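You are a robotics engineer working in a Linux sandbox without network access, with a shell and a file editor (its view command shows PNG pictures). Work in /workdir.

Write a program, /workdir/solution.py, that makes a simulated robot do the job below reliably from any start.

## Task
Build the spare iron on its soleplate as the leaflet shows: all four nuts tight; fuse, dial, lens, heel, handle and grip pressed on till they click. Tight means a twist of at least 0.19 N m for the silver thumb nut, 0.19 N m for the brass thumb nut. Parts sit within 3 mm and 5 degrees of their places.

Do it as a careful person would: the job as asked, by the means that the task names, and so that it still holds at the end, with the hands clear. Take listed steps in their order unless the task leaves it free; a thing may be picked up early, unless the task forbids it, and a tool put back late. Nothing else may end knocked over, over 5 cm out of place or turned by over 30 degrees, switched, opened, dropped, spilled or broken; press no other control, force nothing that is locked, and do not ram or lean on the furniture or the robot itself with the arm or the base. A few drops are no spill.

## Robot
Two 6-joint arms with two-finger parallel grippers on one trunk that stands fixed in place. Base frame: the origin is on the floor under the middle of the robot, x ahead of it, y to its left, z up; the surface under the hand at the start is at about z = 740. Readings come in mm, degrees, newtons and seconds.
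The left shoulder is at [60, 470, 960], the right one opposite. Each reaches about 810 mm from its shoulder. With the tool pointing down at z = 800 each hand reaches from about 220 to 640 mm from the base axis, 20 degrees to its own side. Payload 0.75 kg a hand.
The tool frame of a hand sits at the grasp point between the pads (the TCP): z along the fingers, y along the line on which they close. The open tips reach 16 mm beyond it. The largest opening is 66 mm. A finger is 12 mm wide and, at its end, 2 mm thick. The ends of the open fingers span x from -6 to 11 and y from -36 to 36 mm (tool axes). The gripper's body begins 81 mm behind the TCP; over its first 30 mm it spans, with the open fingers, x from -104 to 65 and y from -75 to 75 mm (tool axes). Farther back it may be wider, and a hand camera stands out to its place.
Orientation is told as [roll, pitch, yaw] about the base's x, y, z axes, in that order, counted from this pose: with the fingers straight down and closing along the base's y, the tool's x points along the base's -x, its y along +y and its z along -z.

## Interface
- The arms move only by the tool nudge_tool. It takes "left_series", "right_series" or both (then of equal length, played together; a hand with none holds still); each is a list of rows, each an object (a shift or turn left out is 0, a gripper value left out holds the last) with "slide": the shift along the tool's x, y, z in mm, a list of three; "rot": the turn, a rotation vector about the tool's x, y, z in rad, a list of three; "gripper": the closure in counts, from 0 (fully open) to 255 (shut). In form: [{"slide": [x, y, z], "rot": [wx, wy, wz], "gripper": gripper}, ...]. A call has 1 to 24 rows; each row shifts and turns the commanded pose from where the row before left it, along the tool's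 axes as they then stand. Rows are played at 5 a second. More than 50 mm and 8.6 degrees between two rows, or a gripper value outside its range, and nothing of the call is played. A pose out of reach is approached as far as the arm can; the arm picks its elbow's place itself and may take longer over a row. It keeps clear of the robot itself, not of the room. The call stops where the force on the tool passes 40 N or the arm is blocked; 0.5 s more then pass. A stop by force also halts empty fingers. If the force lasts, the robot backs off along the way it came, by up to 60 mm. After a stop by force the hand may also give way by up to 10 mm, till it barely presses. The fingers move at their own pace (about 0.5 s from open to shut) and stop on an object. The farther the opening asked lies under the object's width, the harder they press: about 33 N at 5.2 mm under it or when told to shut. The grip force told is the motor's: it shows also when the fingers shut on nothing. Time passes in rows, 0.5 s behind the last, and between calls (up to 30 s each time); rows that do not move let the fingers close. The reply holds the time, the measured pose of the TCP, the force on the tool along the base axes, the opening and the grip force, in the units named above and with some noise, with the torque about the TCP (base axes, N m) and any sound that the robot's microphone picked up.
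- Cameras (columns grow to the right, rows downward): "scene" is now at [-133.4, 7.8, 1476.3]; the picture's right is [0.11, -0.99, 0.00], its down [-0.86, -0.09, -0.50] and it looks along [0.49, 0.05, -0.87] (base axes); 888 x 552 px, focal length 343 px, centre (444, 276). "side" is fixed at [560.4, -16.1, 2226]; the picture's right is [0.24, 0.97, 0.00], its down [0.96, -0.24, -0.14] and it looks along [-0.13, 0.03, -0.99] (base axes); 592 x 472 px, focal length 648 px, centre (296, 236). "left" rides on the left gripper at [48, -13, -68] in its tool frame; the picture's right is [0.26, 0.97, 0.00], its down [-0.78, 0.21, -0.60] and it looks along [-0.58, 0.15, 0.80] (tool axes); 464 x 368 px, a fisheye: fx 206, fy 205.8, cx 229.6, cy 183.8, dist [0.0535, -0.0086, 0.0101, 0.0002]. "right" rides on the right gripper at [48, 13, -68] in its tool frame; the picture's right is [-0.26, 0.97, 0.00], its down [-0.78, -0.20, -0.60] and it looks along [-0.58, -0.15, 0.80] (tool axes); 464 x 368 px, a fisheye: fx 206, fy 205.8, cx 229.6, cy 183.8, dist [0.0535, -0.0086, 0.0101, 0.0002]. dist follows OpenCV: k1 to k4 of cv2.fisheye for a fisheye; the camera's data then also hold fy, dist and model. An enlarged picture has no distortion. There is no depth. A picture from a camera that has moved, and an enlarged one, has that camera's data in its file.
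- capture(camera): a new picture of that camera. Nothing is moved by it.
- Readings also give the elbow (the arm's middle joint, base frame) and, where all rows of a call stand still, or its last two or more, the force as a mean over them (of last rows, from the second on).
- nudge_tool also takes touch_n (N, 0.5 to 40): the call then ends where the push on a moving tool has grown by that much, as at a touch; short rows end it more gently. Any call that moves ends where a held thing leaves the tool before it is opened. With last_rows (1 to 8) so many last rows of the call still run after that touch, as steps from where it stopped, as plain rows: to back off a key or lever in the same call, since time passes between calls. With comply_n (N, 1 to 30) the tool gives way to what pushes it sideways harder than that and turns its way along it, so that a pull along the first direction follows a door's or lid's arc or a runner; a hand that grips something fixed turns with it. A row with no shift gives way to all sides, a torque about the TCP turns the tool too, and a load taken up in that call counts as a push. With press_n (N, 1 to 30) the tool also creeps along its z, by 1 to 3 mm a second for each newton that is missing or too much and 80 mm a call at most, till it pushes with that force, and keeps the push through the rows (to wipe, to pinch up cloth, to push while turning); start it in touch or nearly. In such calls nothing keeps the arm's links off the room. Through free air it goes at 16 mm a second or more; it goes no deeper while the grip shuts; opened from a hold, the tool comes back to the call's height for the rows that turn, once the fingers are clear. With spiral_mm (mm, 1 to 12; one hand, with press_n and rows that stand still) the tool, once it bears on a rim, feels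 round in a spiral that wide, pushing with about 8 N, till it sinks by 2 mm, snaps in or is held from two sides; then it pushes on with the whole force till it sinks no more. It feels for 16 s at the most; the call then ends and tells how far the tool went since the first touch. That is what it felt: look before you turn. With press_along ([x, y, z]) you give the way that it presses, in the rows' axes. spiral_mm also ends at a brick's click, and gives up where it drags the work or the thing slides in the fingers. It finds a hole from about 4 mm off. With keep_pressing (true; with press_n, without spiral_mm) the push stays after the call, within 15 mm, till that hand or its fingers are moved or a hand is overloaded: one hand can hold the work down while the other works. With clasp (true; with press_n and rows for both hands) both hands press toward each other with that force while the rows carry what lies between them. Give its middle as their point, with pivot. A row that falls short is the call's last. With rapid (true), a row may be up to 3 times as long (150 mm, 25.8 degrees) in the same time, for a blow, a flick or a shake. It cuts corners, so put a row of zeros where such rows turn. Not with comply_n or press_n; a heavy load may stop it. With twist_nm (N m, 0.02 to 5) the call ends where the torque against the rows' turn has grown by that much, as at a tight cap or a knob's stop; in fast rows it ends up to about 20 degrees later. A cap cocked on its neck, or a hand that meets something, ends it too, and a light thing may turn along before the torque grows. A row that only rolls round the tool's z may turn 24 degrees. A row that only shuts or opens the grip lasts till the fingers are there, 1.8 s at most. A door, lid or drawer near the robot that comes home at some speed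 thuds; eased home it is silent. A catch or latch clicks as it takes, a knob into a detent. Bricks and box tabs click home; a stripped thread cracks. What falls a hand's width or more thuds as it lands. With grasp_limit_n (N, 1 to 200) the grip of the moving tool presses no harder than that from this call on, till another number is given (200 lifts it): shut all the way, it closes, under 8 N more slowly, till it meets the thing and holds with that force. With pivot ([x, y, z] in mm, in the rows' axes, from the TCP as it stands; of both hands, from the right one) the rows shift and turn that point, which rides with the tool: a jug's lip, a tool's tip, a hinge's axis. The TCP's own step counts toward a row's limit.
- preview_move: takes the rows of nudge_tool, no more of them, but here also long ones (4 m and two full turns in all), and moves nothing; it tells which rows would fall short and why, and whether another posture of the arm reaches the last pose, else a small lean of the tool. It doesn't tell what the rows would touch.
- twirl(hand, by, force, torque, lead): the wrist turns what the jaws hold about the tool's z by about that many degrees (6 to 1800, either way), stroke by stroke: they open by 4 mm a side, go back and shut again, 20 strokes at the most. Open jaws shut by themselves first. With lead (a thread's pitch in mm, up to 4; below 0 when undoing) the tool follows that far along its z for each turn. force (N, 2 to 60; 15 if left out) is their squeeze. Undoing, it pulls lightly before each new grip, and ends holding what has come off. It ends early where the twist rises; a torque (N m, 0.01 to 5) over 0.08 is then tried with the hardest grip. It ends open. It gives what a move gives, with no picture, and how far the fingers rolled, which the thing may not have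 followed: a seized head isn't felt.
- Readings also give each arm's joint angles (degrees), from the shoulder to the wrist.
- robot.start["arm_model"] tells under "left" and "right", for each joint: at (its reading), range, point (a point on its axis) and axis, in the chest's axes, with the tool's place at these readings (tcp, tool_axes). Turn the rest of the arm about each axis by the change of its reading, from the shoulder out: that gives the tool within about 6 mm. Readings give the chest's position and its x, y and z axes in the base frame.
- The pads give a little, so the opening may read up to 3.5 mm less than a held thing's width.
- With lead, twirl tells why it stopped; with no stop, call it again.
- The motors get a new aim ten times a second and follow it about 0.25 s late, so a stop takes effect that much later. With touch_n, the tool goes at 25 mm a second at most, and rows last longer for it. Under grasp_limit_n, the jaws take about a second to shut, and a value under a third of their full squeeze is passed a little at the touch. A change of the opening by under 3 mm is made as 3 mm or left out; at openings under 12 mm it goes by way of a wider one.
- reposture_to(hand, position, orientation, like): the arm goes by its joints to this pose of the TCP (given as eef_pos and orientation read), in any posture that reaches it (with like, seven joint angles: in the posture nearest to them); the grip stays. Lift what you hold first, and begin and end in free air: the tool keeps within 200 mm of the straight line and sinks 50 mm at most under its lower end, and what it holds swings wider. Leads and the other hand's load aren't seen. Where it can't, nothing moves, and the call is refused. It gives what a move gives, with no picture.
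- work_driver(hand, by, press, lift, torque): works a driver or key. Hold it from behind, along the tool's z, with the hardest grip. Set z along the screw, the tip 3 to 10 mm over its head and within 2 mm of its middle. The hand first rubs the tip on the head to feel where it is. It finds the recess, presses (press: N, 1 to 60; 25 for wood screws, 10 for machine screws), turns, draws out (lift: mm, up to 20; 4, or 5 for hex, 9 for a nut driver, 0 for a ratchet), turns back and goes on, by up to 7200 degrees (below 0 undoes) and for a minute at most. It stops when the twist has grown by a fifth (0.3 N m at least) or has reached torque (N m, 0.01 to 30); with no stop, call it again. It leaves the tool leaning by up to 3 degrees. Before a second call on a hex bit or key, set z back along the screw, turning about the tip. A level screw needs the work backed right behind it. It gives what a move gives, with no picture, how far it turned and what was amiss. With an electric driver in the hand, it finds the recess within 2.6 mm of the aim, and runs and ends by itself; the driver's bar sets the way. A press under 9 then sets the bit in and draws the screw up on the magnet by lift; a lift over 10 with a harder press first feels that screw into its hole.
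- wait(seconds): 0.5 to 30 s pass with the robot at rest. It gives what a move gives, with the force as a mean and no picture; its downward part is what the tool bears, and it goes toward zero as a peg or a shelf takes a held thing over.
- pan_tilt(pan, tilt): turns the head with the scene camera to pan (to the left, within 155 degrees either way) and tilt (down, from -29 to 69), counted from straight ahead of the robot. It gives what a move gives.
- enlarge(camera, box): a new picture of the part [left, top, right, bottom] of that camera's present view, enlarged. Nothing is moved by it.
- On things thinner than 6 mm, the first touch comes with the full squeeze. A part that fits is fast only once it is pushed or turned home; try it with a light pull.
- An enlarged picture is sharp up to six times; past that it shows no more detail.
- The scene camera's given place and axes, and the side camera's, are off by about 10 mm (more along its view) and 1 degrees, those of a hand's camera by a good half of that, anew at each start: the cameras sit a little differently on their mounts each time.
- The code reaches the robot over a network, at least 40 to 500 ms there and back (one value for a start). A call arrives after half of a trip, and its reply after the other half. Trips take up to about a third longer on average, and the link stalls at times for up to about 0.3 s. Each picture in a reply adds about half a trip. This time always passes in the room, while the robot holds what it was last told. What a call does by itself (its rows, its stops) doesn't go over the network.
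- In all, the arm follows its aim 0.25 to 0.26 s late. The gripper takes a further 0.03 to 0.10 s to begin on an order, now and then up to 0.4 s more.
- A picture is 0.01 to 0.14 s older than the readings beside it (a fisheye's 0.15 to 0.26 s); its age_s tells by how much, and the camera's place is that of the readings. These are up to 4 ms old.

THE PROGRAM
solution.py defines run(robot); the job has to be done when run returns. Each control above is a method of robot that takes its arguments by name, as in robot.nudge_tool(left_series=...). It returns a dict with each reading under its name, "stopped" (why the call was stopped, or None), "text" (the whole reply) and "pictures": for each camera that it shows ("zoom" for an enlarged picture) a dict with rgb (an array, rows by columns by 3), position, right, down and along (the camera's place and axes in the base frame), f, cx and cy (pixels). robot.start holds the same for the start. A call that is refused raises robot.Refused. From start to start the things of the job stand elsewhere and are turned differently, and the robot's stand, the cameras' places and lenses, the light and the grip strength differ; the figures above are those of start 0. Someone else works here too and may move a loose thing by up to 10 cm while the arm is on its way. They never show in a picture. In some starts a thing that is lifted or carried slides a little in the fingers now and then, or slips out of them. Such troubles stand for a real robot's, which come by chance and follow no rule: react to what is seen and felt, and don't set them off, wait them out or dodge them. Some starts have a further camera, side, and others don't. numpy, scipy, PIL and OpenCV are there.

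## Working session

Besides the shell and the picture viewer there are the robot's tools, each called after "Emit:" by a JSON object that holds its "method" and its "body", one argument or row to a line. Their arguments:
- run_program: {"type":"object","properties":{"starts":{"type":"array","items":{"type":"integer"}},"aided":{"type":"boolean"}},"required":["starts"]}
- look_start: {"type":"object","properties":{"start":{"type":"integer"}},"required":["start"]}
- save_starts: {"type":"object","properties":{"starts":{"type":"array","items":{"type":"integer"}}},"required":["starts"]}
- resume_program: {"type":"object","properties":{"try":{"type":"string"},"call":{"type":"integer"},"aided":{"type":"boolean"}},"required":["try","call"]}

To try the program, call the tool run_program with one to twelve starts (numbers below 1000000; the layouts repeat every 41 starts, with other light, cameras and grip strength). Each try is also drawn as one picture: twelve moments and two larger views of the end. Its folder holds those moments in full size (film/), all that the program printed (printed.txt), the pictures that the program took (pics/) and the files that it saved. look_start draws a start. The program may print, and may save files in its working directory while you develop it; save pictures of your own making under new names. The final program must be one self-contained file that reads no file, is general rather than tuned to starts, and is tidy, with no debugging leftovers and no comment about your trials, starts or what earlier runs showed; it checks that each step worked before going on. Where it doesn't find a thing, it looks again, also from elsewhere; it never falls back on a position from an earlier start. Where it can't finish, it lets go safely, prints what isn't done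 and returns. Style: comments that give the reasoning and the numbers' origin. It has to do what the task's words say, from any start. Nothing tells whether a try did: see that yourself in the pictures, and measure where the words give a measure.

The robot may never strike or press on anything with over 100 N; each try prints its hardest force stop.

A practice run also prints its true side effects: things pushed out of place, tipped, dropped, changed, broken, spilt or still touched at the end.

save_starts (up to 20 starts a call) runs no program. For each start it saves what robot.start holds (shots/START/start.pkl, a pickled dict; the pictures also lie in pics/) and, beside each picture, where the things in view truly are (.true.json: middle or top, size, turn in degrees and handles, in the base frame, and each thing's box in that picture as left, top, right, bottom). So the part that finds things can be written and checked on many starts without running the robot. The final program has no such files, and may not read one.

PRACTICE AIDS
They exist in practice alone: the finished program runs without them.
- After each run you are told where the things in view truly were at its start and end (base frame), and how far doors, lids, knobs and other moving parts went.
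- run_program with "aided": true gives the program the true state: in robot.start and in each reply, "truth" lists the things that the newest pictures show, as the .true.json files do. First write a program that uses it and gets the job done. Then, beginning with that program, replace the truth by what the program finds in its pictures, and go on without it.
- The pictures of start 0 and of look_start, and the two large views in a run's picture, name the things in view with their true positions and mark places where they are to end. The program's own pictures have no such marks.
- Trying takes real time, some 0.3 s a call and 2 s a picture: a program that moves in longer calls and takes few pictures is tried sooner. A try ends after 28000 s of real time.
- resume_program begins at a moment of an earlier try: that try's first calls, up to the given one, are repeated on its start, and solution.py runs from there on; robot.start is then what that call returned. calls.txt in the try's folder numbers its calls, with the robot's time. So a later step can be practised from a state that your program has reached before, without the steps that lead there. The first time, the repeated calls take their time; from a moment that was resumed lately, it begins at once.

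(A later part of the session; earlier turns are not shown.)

```bash
cd /workdir && wc src/* && cat src/70_task.py
```

```text
   214    955   7384 src/10_geom.py
    71    577   3831 src/20_models.py
    63    522   4207 src/25_parts.py
   328   2362  17779 src/30_vision.py
   437   2944  23785 src/40_arm.py
   118    747   6052 src/50_room.py
   256   2216  15729 src/55_grasps.py
   328   2477  19642 src/60_survey.py
   313   1949  17006 src/70_task.py
   351   2269  19417 src/80_job.py
  2479  17018 134832 total


# ---------------------------------------------------------------------------------------------------------------------
# Handling parts
# ---------------------------------------------------------------------------------------------------------------------

class Hands:
    """The two arms at the bench: looking at parts, taking them and setting them down."""

    def __init__(self, robot):
        self.robot = robot
        self.arms = [Arm(robot, side) for side in ("left", "right")]
        self.scene, self.active = Scene(Head(robot)), None
        self.tried = []  # the poses at which the fingers have reached for parts
        self.handled = None  # the part last reached for
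        self.held = self.grasp = None  # the part in the fingers
        self.in_hand = self.as_taken = None  # its pose in the tool's axes, now and when the fingers shut

    # Getting about ------------------------------------------------------------------------------------------------

    def prepare(self, kinds):
        """Finds the bench and a part of each of the kinds, and calibrates the arms."""
        for arm in self.arms:
            arm.start_up()
        self.scene.head.find_bench()
        unseen = self.scene.survey(kinds)
        for arm in self.arms:
            arm.base = self.scene.head.base
            self.calibrate(arm)
        for kind in unseen:
            self.search_by_hand(kind)

    def use(self, arm):
        """One arm works at a time; the other waits out of the way."""
        if self.active not in (None, arm):
            self.go(self.active.parked)
        self.active = arm

    def go(self, goal, opening=None):
        """Takes the working arm, with what it holds, to a pose or to joint angles."""
        arm = self.active
        load = None if self.held is None else apply(self.in_hand, self.held.shape.cloud(5.0))
        travel(arm, goal if goal.ndim == 1 else arm.joints(goal), self.scene.room(self.held), load, opening)

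    def view_from(self, point, distance, direction, clear=15):
        """Brings the camera to look at a point from a distance, as nearly along a direction as it can."""
        arm = self.active
        poses, q = stances(arm, np.asarray(point, float), distance)
        merit = unit(point - (poses @ arm.mount)[:, :3, 3]) @ unit(direction) - 0.02 * abs(q - arm.q).max(1)
        merit -= 0.1 * (joint_room(q) < rad(8))
        room = self.scene.room()
        for k in np.argsort(-merit):
            if room.hand_gap(poses[k], OPEN, 8) > clear:
                self.go(q[k], OPEN)
                return True
        return False

    def outward(self, point, swing=0, dip=45):
        """The direction to a point from the working arm's shoulder, swung aside and dipping by so many degrees."""
        way = point - apply(self.active.base, self.active.shoulder[:3, 3])
        return (rot_z(math.atan2(way[1], way[0]) + rad(swing)) @ rot_y(rad(dip)))[:3, 0]

    def calibrate(self, arm):
        """Finds the camera's mount, then looks at the jig from several sides to learn where the hand truly is."""
        self.use(arm)
        if not arm.find_mount():
            raise Trouble(f"the {arm.side} camera does not show its fingers")
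        point, good = np.array([-25.0 * arm.way, 0, 40]), 0
        for distance, swing, dip in ((280, 0, 45), (200, 50, 40), (200, -50, 40), (170, 20, 70), (200, 0, 35), (170, -30, 65)):
            if good < 4 and self.view_from(point, distance, self.outward(point, swing, dip), 15 if good else 45):
                good += arm.sight(self.scene.bench, [arm.look()], self.scene.screens())
        note("calibrated", arm.side, good, (arm.mount - arm.told_mount)[:3, 3])
        if good < 2:
            raise Trouble(f"the {arm.side} camera does not find the jig")

    # Looking ------------------------------------------------------------------------------------------------------

    def views_of(self, points, margin=10):
        """An enlarged and a wide view from where the hand stands, with the arm's calibration brought up to date."""
        arm = self.active
        arm.relax()
        views = [arm.zoom(points, margin), arm.look()]
        if self.held is not None:
            self.held.T = arm.tool() @ self.in_hand
        # Over the jig only the jig counts: the work may have shifted it, or a board.
        at_jig = np.all(abs(np.mean(points, 0)[:2]) < (140, 90))
        for stray in (1, 8) if at_jig else (1,):
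            if arm.sight(STAND if at_jig else self.scene.bench, views, self.scene.screens(), 2 if stray == 1 else 6, stray):
                break
        return views

    def examine(self, part):
        """Fits a part to what the hand's camera shows. False if it is not where it was thought to be."""
        views = self.views_of(part.points(), 20)
        screens = [self.active.blinds(), *self.scene.screens(part), (SOLE, np.eye(4))]
        found = locate(views, part.shape, part.T, part.doubt, screens, 4, 0.5)
        note("examine", part, found, views)
        if found.support < 0.45 and not part.fitted:  # it may lie in another way than it seemed to from afar
            other = Trial(views[0], self.scene, screens).try_at(part.kind, part.middle(), thorough=True)
            note("trial", part, other, views)
            if other.support > found.support + 0.1:
                found = fit(views, part.shape, other.T, doubt(2, 4), screens)
        if found.support < 0.33:
            return False
        if not part.fitted:
            found = tell_apart(views, part.kind, found, screens, loyalty=1.0)
            part.studied |= found.evidence > 1
        part.T, part.examined = found.T, True
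        for other in self.scene.loose():  # the fingers will pass close by its neighbours
            if other is not part and not part.fitted and np.linalg.norm(other.points() - part.middle(), axis=1).min() < 70:
                found = locate(views[::-1], other.shape, other.T, other.doubt, [screens[0], *self.scene.screens(other)], 2, 0.5)
                note("neighbour", other, found.support, found.count, found.step[:3], np.degrees(found.step[3:]))
                if found.support > 0.45 and found.count > 60:
                    other.T = found.T
        return True

    def examine_from_about(self, part, swings=(0, 60, -60)):
        """Looks at a part from one side after another, till it is seen."""
        return any(self.view_from(part.middle(), 120 + part.shape.radius, self.outward(part.middle(), swing, 50))
                   and self.examine(part) for swing in swings)

    def study(self, part):
        """The fuse's outline is the same whichever long face it lies on, so its holes are looked for on both sides."""
        for double in part.kind.doubles:
            inward = (part.T @ double)[:3, 2]
            if not part.studied and abs(inward[2]) < 0.5 and self.view_from(part.middle(), 140, inward - 0.8 * UP):
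                before = part.T
                self.examine(part)
                part.studied |= before[:3, 2] @ part.T[:3, 2] < 0.5
        part.studied = True

    def look_round(self, kind=None, near=None):
        """Surveys the table anew, with the arms out of the way. False if a part of a kind is wanted, and not found."""
        self.use(None)
        return not self.scene.survey([kind] if kind else []) or self.search_by_hand(kind, near)

    def search_by_hand(self, kind, near=None):
        """Looks for a part with the hands' cameras, all over the table but first near a point."""
        spots = [np.array([x, y, 10.0]) for x in range(-480, 481, 160) for y in (-140, 20, 180)]
        if near is not None:
            spots = [near * (1, 1, 0.5), *sorted(spots, key=lambda spot: np.linalg.norm(spot - near))]
        for spot in spots:
            self.use(self.arms[int(spot[0] > 0)])
            if self.view_from(spot, 240, self.outward(spot, 0, 75), 30):
                view = plan_view(self.views_of(spot + ring(circle(120, n=8), 0), 0)[:1], spot[:2] - 140, spot[:2] + 140)
                if not Search(view, self.scene, [self.active.blinds()]).find([kind]):
                    note("found by hand", kind, self.scene.parts[-1].middle(), self.scene.parts[-1].T[2, :3])
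                    return True
        return False

    # Taking and leaving -------------------------------------------------------------------------------------------

    def pick(self, part, route):
        """Takes a part by the route's grasp. False if a closer look calls for a new plan."""
        self.use(self.arms[route.arm])
        self.handled = part
        if part.name == "fuse" and not part.studied:
            self.study(part)
            return False
        arm, grasp, planned = self.active, route.grasp, part.T
        hover = shift(0, 0, HOVER) @ part.T @ route.skew @ route.hold @ shift(0, 0, -grasp.slide)
        self.go(hover, OPEN if self.scene.room(part).hand_gap(hover, OPEN, 5) > 5 else route.width + PLAY)
        if not self.examine(part):
            if not self.examine_from_about(part):
                raise Missing(f"the {part.name} is not where it was")
            self.go(hover)
        part.doubt = doubt(1.5, 3)
        T, room = part.T @ route.skew @ route.hold, self.scene.room(part)
        rise = needed_rise(room, T, route.width, grasp.slack)[0]
        if np.linalg.norm(part.T[:3, 3] - planned[:3, 3]) > 8 or skew_between(planned, part.T) > 10 or rise > grasp.slack + 1:
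            return False
        self.tried.append(T)
        T = shift(0, 0, min(rise, grasp.slack)) @ T
        openings = np.minimum(route.width + np.array([22, 14, PLAY, LEAST_PLAY]), OPEN)
        opening = next((width for width in openings if room.hand_gap(T, width) > 0), openings[-1])
        before = T @ shift(0, 0, -grasp.slide)
        above = np.clip(part.points()[:, 2].max() - apply(before, TIP)[2], 0, 25) + 8
        arm.line(shift(0, 0, above) @ before, 80, opening=opening)
        arm.settle(shift(0, 0, above - 3) @ before, within=1.2 if opening > route.width + PLAY else 0.7)
        short = arm.lower(before, end=-0.5, stride=4)
        if grasp.slide and short < grasp.slack + 2:
            arm.line(T, 40)
            arm.settle(T)
        note("grasp", part, short, arm.offset(T), opening, np.degrees(arm.q))
        if short > grasp.slack + 2:
            raise Trouble(f"something is in the way of the fingers at the {part.name}")
        arm.grip(0)
        note("width", part, arm.width, grasp.width)
        if not -5 < arm.width - grasp.width < 3:
            arm.grip(opening)
            raise Trouble(f"the fingers did not shut on the {part.name}")
        # The fingers draw the part to the middle between them.
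        in_hand = inv(arm.tool()) @ part.T @ route.skew
        self.in_hand = self.as_taken = shift(0, -apply(in_hand @ route.hold, TIP)[1], 0) @ in_hand
        self.held, self.grasp = part, grasp
        self.lift(30)
        self.check_hold([arm.zoom(self.held_points())])
        return True

    def held_points(self):
        return apply(self.active.tool() @ self.in_hand, self.held.shape.points)

    def holding(self):
        return self.held is not None and self.active.width > self.grasp.width - 5

    def lift(self, least):
        """Lifts the held part straight up, clear of any peg, stud or neighbour."""
        arm, part = self.active, self.held
        height = max(least, 12 - self.scene.room(part).gap(arm.tool() @ self.in_hand, part.shape.cloud(4.0), 6))
        if height > 0 and not arm.hoist(height):
            raise Trouble(f"the {part.name} does not come up")

    def check_hold(self, views, firm=True):
        """Finds how the held part sits between the fingers. It can slide and swing only along their faces."""
        arm, part = self.active, self.held
        tool = arm.tool(views[0].q)
        part.T = tool @ self.in_hand
        if not self.holding():
            raise Missing(f"the {part.name} slipped out of the fingers")
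        to_middle, best = lever(part.middle() - apply(tool, TIP)), Fit(part.T)
        for slid in (2, 6):
            if best.support < 0.42:
                covariance = to_middle @ doubt((slid, 0.6, slid), (2.5, 3 * slid, 2.5), tool) @ to_middle.T
                found = locate(views, part.shape, part.T, covariance, [arm.blinds()], 2 + slid, 0.45)
                best = found if found.support > best.support + 0.04 else best
        note("hold", part, best, views)
        if best.support > 0.28:
            part.T, self.in_hand = best.T, inv(tool) @ best.T
        moved = self.in_hand @ inv(self.as_taken)
        if firm and (np.linalg.norm(apply(moved, TIP) - TIP) > 4.5 or np.linalg.norm(vector_of(moved)) > rad(15)):
            raise Trouble(f"the {part.name} has slid in the fingers")

    def best_twin(self, T, above, drop, ahead=()):
        """The twin of pose T at which the held part is best put down, or None. It may be let go of drop mm too high.
        ahead lists turns (degrees, clockwise) that the hand had best be able to make from there."""
        arm, twins = self.active, self.held.kind.twins
        poses = T @ twins @ inv(self.in_hand)
        rises, costs = needed_rise(self.scene.room(self.held), poses, self.grasp.width, drop)
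        costs = costs + strain(arm, poses, above, 0) + 0.15 * abs(arm.joints(poses) - arm.q).max(1)
        for angle in ahead:
            costs += np.minimum(strain(arm, turn(-rad(angle) * UP, T[:3, 3]) @ poses, 0, 0), 2)
        costs[rises > drop + 2] = np.inf
        return twins[costs.argmin()] if np.isfinite(costs.min()) else None

    def withdraw(self):
        """Lifts the hand straight up till it has room to open fully."""
        arm = self.active
        arm.rise(max(HOVER, 8 - self.scene.room().hand_gap(arm.tool(), OPEN, 4)))

    def release(self):
        """Opens the fingers no wider than there is room for, and lifts the hand clear."""
        arm, part, room = self.active, self.held, self.scene.room(self.held)
        part.T = arm.tool() @ self.in_hand
        openings = np.minimum(self.grasp.width + np.array([18, 12, PLAY, LEAST_PLAY]), OPEN)
        arm.load = 0.0
        arm.grip(next((width for width in openings if room.hand_gap(arm.tool(), width) > -1), openings[-1]))
        self.held = None
        if self.grasp.slide:
            arm.line(arm.tool() @ shift(0, 0, -self.grasp.slide), 60)
        self.withdraw()

    def set_down(self, rest):
        """Sets the held part down at a resting place. False if the hand can't get there."""
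        arm, part = self.active, self.held
        for T in releases(part.kind, rest):
            twin = self.best_twin(T, HOVER, 3)
            if twin is not None:
                break
        else:
            return False
        self.go(shift(0, 0, 20) @ T @ twin @ inv(self.in_hand))
        self.check_hold(self.views_of(self.held_points()), firm=False)
        goal = T @ twin @ inv(self.in_hand)
        rise = needed_rise(self.scene.room(part), goal, self.grasp.width, 3)[0]
        arm.line(shift(0, 0, rise + 9) @ goal, 60)
        arm.lower(goal, end=max(rise - 1, -0.5))
        self.release()
        part.T, part.doubt = rest @ twin, doubt((2, 2, 0.4), (1, 1, 5))
        return True

    def put_aside(self, shun=None):
        """Sets the held part down on the nearest free ground (but well away from a part to shun), turned as little as
        may be, to be taken anew."""
        arm, part = self.active, self.held
        self.lift(0)
        here = arm.tool() @ self.in_hand

        def effort(T):
            tilt = min(angle_between(here[2, :3], up) for up in (T @ part.kind.twins)[:, 2, :3])
            near = shun is not None and np.linalg.norm(T[:3, 3] - shun.middle()) < part.shape.radius + shun.shape.radius + 60
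            return np.linalg.norm(T[:2, 3] - here[:2, 3]) + 300 * tilt + 1000 * near

        if not any(self.set_down(T) for T in sorted(resting_places(part.kind, self.scene.room(part)), key=effort)):
            raise Trouble(f"there is no place to set the {part.name} down")

    def make_way(self, part, goal):
        """For a part that no hand can take: has a closer look, or else moves the neighbour that is in the way."""
        self.handled = part
        if not part.examined:
            self.use(self.arms[int(part.middle()[0] > 0)])
            if not self.examine_from_about(part):
                raise Missing(f"the {part.name} is not where it was")
            return
        others = [other for other in self.scene.loose() if other is not part]
        for other in sorted(others, key=lambda other: np.linalg.norm(other.points() - part.middle(), axis=1).min())[:4]:
            route = (plan(part, self.arms, self.scene.room(part, other), self.tried, goal)
                     and plan(other, self.arms, self.scene.room(other), self.tried))
            if route:
                note("make way", other)
                if self.pick(other, route):
                    self.put_aside(part)
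                return
        raise Missing(f"no hand can get at the {part.name}")
```

```bash
cd /workdir && cat src/80_job.py
```

```text
# ---------------------------------------------------------------------------------------------------------------------
# The job
# ---------------------------------------------------------------------------------------------------------------------

class Step:
    """A step of the leaflet. The part's origin goes to (x, 0, z). It comes in sideways above the height over, and on
    the way down meets its guide (the soleplate, unless a part is named) at the height entry. Then it rests, or is
    screwed down a thread of some pitch, or clicks when pressed at a spot (x, y) of its own."""

    def __init__(self, name, x, z, entry, over=0.0, guide=None, pitch=None, spot=None):
        self.name, self.kind, self.home = name, KINDS[name], shift(x, 0, z)
        self.entry, self.over = entry - z, max(over, entry) - z
        self.guide, self.pitch, self.spot = guide, pitch, spot
        self.drop = 0 if pitch or spot else 4  # a part that only rests may fall the last few mm
        self.part, self.fast, self.done, self.presses = None, not (pitch or spot), False, 0

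    def error(self, T):
        """How far a pose is beside home and above it, and by how many degrees it is turned from it."""
        twins = inv(self.home) @ T @ self.kind.twins
        off = twins[np.trace(twins, axis1=1, axis2=2).argmax()]
        middle = apply(off, self.kind.shape.middle) - self.kind.shape.middle
        turned = angle_between(off[:3, 2], UP) if self.kind.round else np.linalg.norm(vector_of(off))
        return np.hypot(*middle[:2]), middle[2], math.degrees(turned)


def leaflet():
    return [Step("element", 0, SOLE_TOP, STUD_TOP),
            Step("insulator", 0, 29.8, STUD_TOP),
            Step("pressure plate", 0, 33.8, STUD_TOP),
            *(Step("silver nut", x, 41.8, STUD_TOP, pitch=1.25) for x in STUDS),
            Step("terminal block", -82, SOLE_TOP, 35.2, 45),
            Step("thermostat", -10, 41.8, 47.4, 53, "pressure plate"),
            *(Step("spacer", x, 52.8, STUD_TOP) for x in STUDS),
            Step("fuse", -82, 39.8, 45.5, guide="terminal block", spot=(0, 0)),
            Step("skirt", 0, 19.8, SOLE_TOP, STUD_TOP),
            Step("hood", 0, 44.8, 59.2, STUD_TOP),
            *(Step("brass nut", x, 73.8, STUD_TOP, pitch=1.0) for x in STUDS),
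            Step("heel", -85.1, 73.8, 82.8, 115, "hood", spot=(6, 0)),
            Step("lens", 62.3, 73.8, 80.3, guide="hood", spot=(0, 0)),
            Step("dial", -10, 74.8, 82.8, 85, "thermostat", spot=(0, 0)),
            Step("handle", 0, 73.8, 84.8, 87, spot=(-10, 0)),
            Step("grip", 0, 124.0, 129.2, guide="handle", spot=(-23, 0))]


# Where to feel for a hole that was missed: on two rings, within the 1.3 mm that the narrowest chamfer catches.
SEARCH = [r * np.array([math.cos(a), math.sin(a)]) for r, n in ((1.4, 5), (2.8, 9)) for a in np.arange(n) * 2 * math.pi / n]
ROUND = np.array([rot_z(-rad(angle)) for angle in range(0, 360, 5)])  # clockwise, as a nut is done up
NUT_OPENING = 35.0
TWIST = 0.25  # N m: above the 0.19 that is asked for, and below the 0.35 at which a nut turns in the fingers


class Job(Hands):
    def __init__(self, robot):
        super().__init__(robot)
        self.steps = leaflet()

    def build(self):
        self.prepare([step.kind for step in self.steps])
        for step in self.steps:
            self.do(step)

    def do(self, step):
        """Works at a step, by whatever its part's state calls for, till a look shows it done."""
        trouble = None
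        for _ in range(14):
            try:
                if trouble:
                    self.recover(step, trouble)
                elif step.part is None or not step.part.fitted:
                    self.fetch(step)
                    self.put_on(step)
                elif step.pitch:
                    self.screw(step)
                else:
                    self.press(step)
                trouble = None
                if step.part is not None and step.part.fitted and self.check(step):
                    step.done = True
                    self.scene.map_heights()
                    return
            except Trouble as raised:
                note("TROUBLE", step, raised)
                trouble = raised
        raise Trouble(f"the {step.name} could not be fitted" + (f": {trouble}" if trouble else ""))

    def recover(self, step, trouble):
        """Gets the hand free, has a fresh look at the table, and finds the part again if it is lost."""
        part, arm, lost = self.handled, self.active, isinstance(trouble, Missing)
        if self.holding():
            self.release() if part.fitted else self.put_aside()
        elif self.held is not None:
            part.T, self.held, arm.load, lost = step.home if part.fitted else arm.tool() @ self.in_hand, None, 0.0, True
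        if arm is not None and self.scene.room().hand_gap(arm.tool(), OPEN, 4) < 10:
            self.withdraw()
        if lost and part in self.scene.loose():
            self.scene.forget(part)
            self.look_round(part.kind, part.middle())
        else:
            self.look_round()

    def check(self, step):
        """Looks whether the part is at home. What speaks against that is looked at again from another side."""
        part, seen = step.part, False
        placed, part.doubt = part.T, doubt((1.2, 1.2, 5 if step.pitch else 2), 2)
        for swings in ((), (50, 0), (-50, 20)):
            if self.examine_from_about(part, swings) if swings else self.examine(part):
                seen, (beside, above, turned) = True, step.error(part.T)
                note("check", part, beside, above, turned, step.fast)
                if beside < 2.5 and turned < 4 and above < (2 if step.fast else step.entry + 1):
                    return step.fast
                if step.spot and not step.fast and step.presses < 3 and beside < 4 and turned < 12 and above < step.entry + 1:
                    return False
        part.fitted, step.fast, step.presses = False, not (step.pitch or step.spot), 0
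        if not seen:
            part.T = placed
            raise Missing(f"the {part.name} is not on its place")
        return False

    # Putting on ---------------------------------------------------------------------------------------------------

    def fetch(self, step):
        """Takes up a part for the step, in a hold in which it can be put on."""
        for _ in range(10):
            parts = [part for part in self.scene.loose() if part.kind is step.kind]
            if not parts:
                step.part = None
                if not self.look_round(step.kind):
                    raise Trouble(f"the {step.name} is nowhere to be seen")
                continue
            goal = Station(step.kind, step.home, self.arms, step.over + 14).check(self.scene.room(*parts), step.drop)
            routes = [(plan(part, self.arms, self.scene.room(part), self.tried, goal), part) for part in parts]
            route, step.part = min(routes, key=lambda pair: pair[0].cost if pair[0] else np.inf)
            note("route", step, *((route.cost, route.arm, step.kind.grasps.index(route.grasp), route.target is not None and route.target[:3, 3]) if route else ()))
            if route is None:
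                self.make_way(step.part, goal)
            elif self.pick(step.part, route):
                if route.target is None:
                    return
                if not self.set_down(route.target):
                    self.put_aside()
        raise Trouble(f"the {step.name} can't be got into a hold that fits it")

    def find_home(self, step, views):
        """Where the step's part belongs, by what the views show of the thing that guides it."""
        guide = next((other for other in self.steps if other.name == step.guide), None)
        screens = [self.active.blinds(), *self.scene.screens(guide and guide.part)]
        if guide is None:
            found = fit(views, SOLE, np.eye(4), doubt((0.8, 0.8, 0.4), (0.15, 0.15, 0.3)), screens, (6, 4, 3))
            note("guide", step, found, views, SOLE)
            return found.T @ step.home if found.support > 0.3 else step.home
        found = fit(views, guide.kind.shape, guide.part.T, doubt((0.8, 0.8, 0.4), (0.15, 0.15, 0.7)),
                    [*screens, (SOLE, np.eye(4))], (6, 4, 3))
        note("guide", step, found, views, guide.kind.shape)
        # The guide is level, whatever the fit says, and of its twins the one that faces like its home counts.
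        twins = (found.T if found.support > 0.3 else guide.part.T) @ guide.kind.twins
        T = twins[twins[:, 0, 0].argmax()]
        at = apply(T @ inv(guide.home), step.home[:3, 3])
        return shift(*at[:2], step.home[2, 3]) @ rot_z(0 if step.name == "dial" else math.atan2(T[1, 0], T[0, 0]))

    def put_on(self, step):
        """Brings the held part over its place, lowers it onto its guides, starts or presses it, and lets go."""
        arm, part = self.active, self.held
        twin = self.best_twin(step.home, step.over + 14, step.drop, (45, 90, 135) if step.pitch else ())
        if twin is None:
            raise Trouble(f"the {part.name} is not held so that it can be put on")
        self.go(shift(0, 0, step.over + 14) @ step.home @ twin @ inv(self.in_hand))
        if step.over > step.entry + 20:
            self.check_hold(self.views_of(self.held_points()))
            arm.settle(shift(0, 0, step.over + 8) @ step.home @ twin @ inv(self.in_hand), within=1.5)
            arm.line(shift(0, 0, step.entry + 10) @ step.home @ twin @ inv(self.in_hand), 40)
        for _ in range(3):
            views = self.views_of(np.vstack([self.held_points(), self.held_points() - 14 * UP]))
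            self.check_hold(views)
            goal = self.find_home(step, views) @ twin @ inv(self.in_hand)
            point = apply(self.in_hand @ inv(twin), (0, 0, 0))  # the place on the tool that is to meet the guide
            rise = needed_rise(self.scene.room(part), goal, self.grasp.width, step.drop)[0]
            arm.line(shift(0, 0, step.entry + 7) @ goal, 60)
            arm.settle(shift(0, 0, step.entry + 4) @ goal, point)
            part.fitted = True
            arm.heard("snap")
            if self.enter(step, goal, point, rise):
                return self.release()
            part.fitted = False
            arm.line(shift(0, 0, step.entry + 12) @ goal, 60)
        part.studied = False
        raise Trouble(f"the {part.name} does not go on")

    def enter(self, step, goal, point, rise):
        """Lowers the part to the goal, or to so far above it as the fingers must stay. False if it misses its guides."""
        arm = self.active
        if step.name == "brass nut":  # its thread begins at the stud's tip
            height = arm.lower(goal, point, step.entry - 6, 2)
        else:
            entered = max(step.entry - (2.5 if step.spot else 4), rise + 1)
            height = arm.lower(goal, point, entered - 0.8, 2.5, 7, SEARCH)
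            note("entry", step, height, step.entry, arm.offset(goal, point), rise)
            if height > entered + 1:
                return False
            height = arm.lower(goal, point, rise - 0.5, 6 if step.entry > 20 else 3)
        if step.drop and height > rise + 3:
            height = arm.lower(goal, point, rise - 0.5, 3, 7, SEARCH[:5])
        note("seat", step, height, rise, arm.offset(goal, point))
        if step.pitch:
            return self.start_thread(step, shift(0, 0, height) @ goal)
        if step.spot:
            # A push through a hold that is off to one side would tip the part; it is then pressed from above instead.
            held_at = apply(inv(self.in_hand), TIP)
            step.fast = arm.heard("snap") or np.hypot(*(held_at[:2] - step.spot)) < 25 and self.push(goal, point)
        return True

    # Clicking -----------------------------------------------------------------------------------------------------

    def push(self, goal, point):
        """Pushes a point of the tool down toward the goal, harder and harder. True if something clicks."""
        arm = self.active
        # The task gives 6 to 24 N for such fits. The reading holds up to 8 N of friction, and shows about half of each
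        # newton that is asked for.
        for force in range(12, 80, 8):
            height = arm.offset(goal, point)[2]
            stopped = arm.step(shift(0, 0, height - 1) @ goal, force, point)
            note("push", "", force, arm.offset(goal, point), arm.force, stopped, "snap" in arm.sounds)
            if arm.heard("snap"):
                return True
            if stopped or arm.force[2] > 32 or arm.offset(goal, point)[2] < -5:
                break
        return False

    def press(self, step):
        """Presses a part that sits on its guides home with the shut fingertips."""
        part, room = step.part, self.scene.room()
        step.presses += 1
        spot = apply(part.T, (*step.spot, 0))
        spot[2] = room.top(spot, 1)
        poses = np.array([pointing(spot + 5 * math.sin(rad(lean)) * UP, rad(heading), rad(lean), rad(roll))
                          for lean in (0, 10, 20, 30, 40, 48) for heading in range(0, 360, 15) for roll in (0, 90, 180, 270)])
        costs = np.array([strain(arm, poses, 30) + 0.3 * (arm is not self.active) for arm in self.arms])
        reached = np.isfinite(costs).any(0)
        costs[:, reached] += np.where(room.hand_gap(shift(0, 0, 3) @ poses[reached], 0) > 0, 0, np.inf)
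        if not np.isfinite(costs.min()):
            raise Trouble(f"no hand can press the {part.name}")
        side, best = np.unravel_index(costs.argmin(), costs.shape)
        self.use(self.arms[side])
        arm = self.active
        self.go(shift(0, 0, 30) @ poses[best], 0)
        self.views_of(part.points())
        arm.line(shift(0, 0, 8) @ poses[best], 60)
        arm.settle(shift(0, 0, 5) @ poses[best])
        arm.heard("snap")
        arm.lower(poses[best], end=-step.entry)
        step.fast = arm.heard("snap") or self.push(shift(0, 0, -step.error(part.T)[1]) @ poses[best], TIP)
        arm.rise(HOVER)
        arm.grip(OPEN)

    # Screwing -----------------------------------------------------------------------------------------------------

    @staticmethod
    def arcs(arm, poses, room):
        """For each of the tool's poses round a nut, by how many more it can go on: half a turn at the most."""
        q = arm.joints(poses)
        good = joint_room(q) > rad(3)
        good[good] = room.hand_gap(poses[good], NUT_OPENING - 2) > -0.5
        good &= np.roll(good, -1) & (abs(np.roll(q, -1, 0) - q).max(1) < rad(13))
        return np.array([np.argmin(np.append(np.roll(good, -k)[:36], False)) for k in range(len(poses))])

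    def start_thread(self, step, T):
        """Turns the nut as far as the present hold allows. True if it has caught, and stays when pulled lightly."""
        arm = self.active
        poses = step.home @ ROUND @ inv(step.home) @ T
        count = self.arcs(arm, poses, self.scene.room(step.part))[0]
        if count:
            arm.follow(arm.timed(arm.joints(poses[:count + 1]), 150), push=4)
        arm.relax()
        before = arm.tool()
        if step.name == "brass nut":
            arm.step(shift(0, 0, 5) @ before)
            note("pull", step, count * 5, apply(before @ self.in_hand, step.kind.shape.middle), arm.offset(before), arm.force)
            arm.step(shift(0, 0, -1) @ before)
        return True

    def screw(self, step):
        """Does the nut up stroke by stroke, till the twist stops two strokes in a row with the nut seen to be down."""
        nut, room, choices = step.part, self.scene.room(step.part), []
        for arm, grasp in itertools.product(self.arms, step.kind.grasps):
            if grasp.T[0, 2] > -1e-6:  # leaning the other way is the same as half a turn further round
                counts = self.arcs(arm, step.home @ ROUND @ grasp.T, room)
                merit = counts.max() * (1 if arm is self.active else 0.8) - 8 * angle_between(grasp.T[:3, 2], -UP)
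                longest = np.nonzero(counts == counts.max())[0]
                choices.append((merit - 99 * (counts.max() < 3), arm, grasp, longest[len(longest) // 2], counts.max()))
        _, arm, grasp, first, count = max(choices, key=lambda choice: choice[0])
        note("arc", step, arm.side, count * 5, math.degrees(angle_between(grasp.T[:3, 2], -UP)))
        if count < 3:
            raise Trouble(f"no hand has room to turn the {step.name}")
        poses = step.home @ np.roll(ROUND, -first, 0)[:count + 1] @ grasp.T
        height = max(step.error(nut.T)[1], 0)
        self.use(arm)
        self.go(shift(0, 0, height + 35) @ poses[0], NUT_OPENING)
        self.views_of(nut.points())
        arm.line(shift(0, 0, height + 12) @ poses[0])
        arm.lower(poses[0], end=height, stride=4)
        for _ in range(12):
            turns, stops = self.strokes(poses, height, step.pitch)
            nut.T, nut.doubt = shift(0, 0, max(height - turns * step.pitch, 0)) @ step.home, doubt((0.7, 0.7, 2), 1.5)
            if not self.examine(nut):
                break
            sunk, height = height - step.error(nut.T)[1], max(step.error(nut.T)[1], 0)
            note("screwed", step, turns, stops, height, sunk)
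            if stops == 2 or sunk < 0.3 * turns * step.pitch and height > 1:
                step.fast = stops == 2 and height < 1
                break
        self.withdraw()

    def strokes(self, poses, height, pitch):
        """Turns a nut that is so high above its seat by two turns or so, and ends with the fingers open round it.
        Returns the turns made and the number of strokes in a row that the twist has stopped."""
        arm, turns, stops = self.active, 0.0, 0
        while turns < 2 and stops < 2:
            heights = np.maximum(height - pitch * (turns + np.arange(len(poses)) / len(ROUND)), 0)
            path = arm.joints(np.array([shift(0, 0, z) @ T for z, T in zip(heights, poses)]))
            stopped = arm.follow(arm.timed(path, 150, 11), 0, rapid=True, twist_nm=TWIST)
            reached = abs(path - arm.q).max(1).argmin()
            if stopped:
                note("stop", "", stopped[:75], reached * 5, heights[reached], arm.torque[2] * 100, arm.width, arm.heard("crack"))
            if stopped and "torque" not in stopped:
                arm.grip(NUT_OPENING)
                raise Trouble(f"the hand was stopped while turning ({stopped})")
            turns += reached / len(ROUND)
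            stops = (stops + 1 if reached < 12 else 1) if stopped else 0
            back = arm.joints(shift(0, 0, heights[reached]) @ poses[max(reached, 1)::-1])
            arm.follow(arm.timed(back, 150, 13), NUT_OPENING, rapid=True)
        return turns, stops

    # Ending -------------------------------------------------------------------------------------------------------

    def finish(self):
        """Lets go of anything that is still held, and takes the hands clear."""
        if self.holding():
            self.release() if self.held.fitted else self.put_aside()
        self.use(None)


def run(robot):
    job = Job(robot)
    for stage in (job.build, job.finish):
        try:
            stage()
        except (Trouble, robot.Refused) as trouble:
            print("Stopped:", trouble)
    left = [step.name for step in job.steps if not step.done]
    print("Not done: " + ", ".join(left) if left else "The iron is built.")
```

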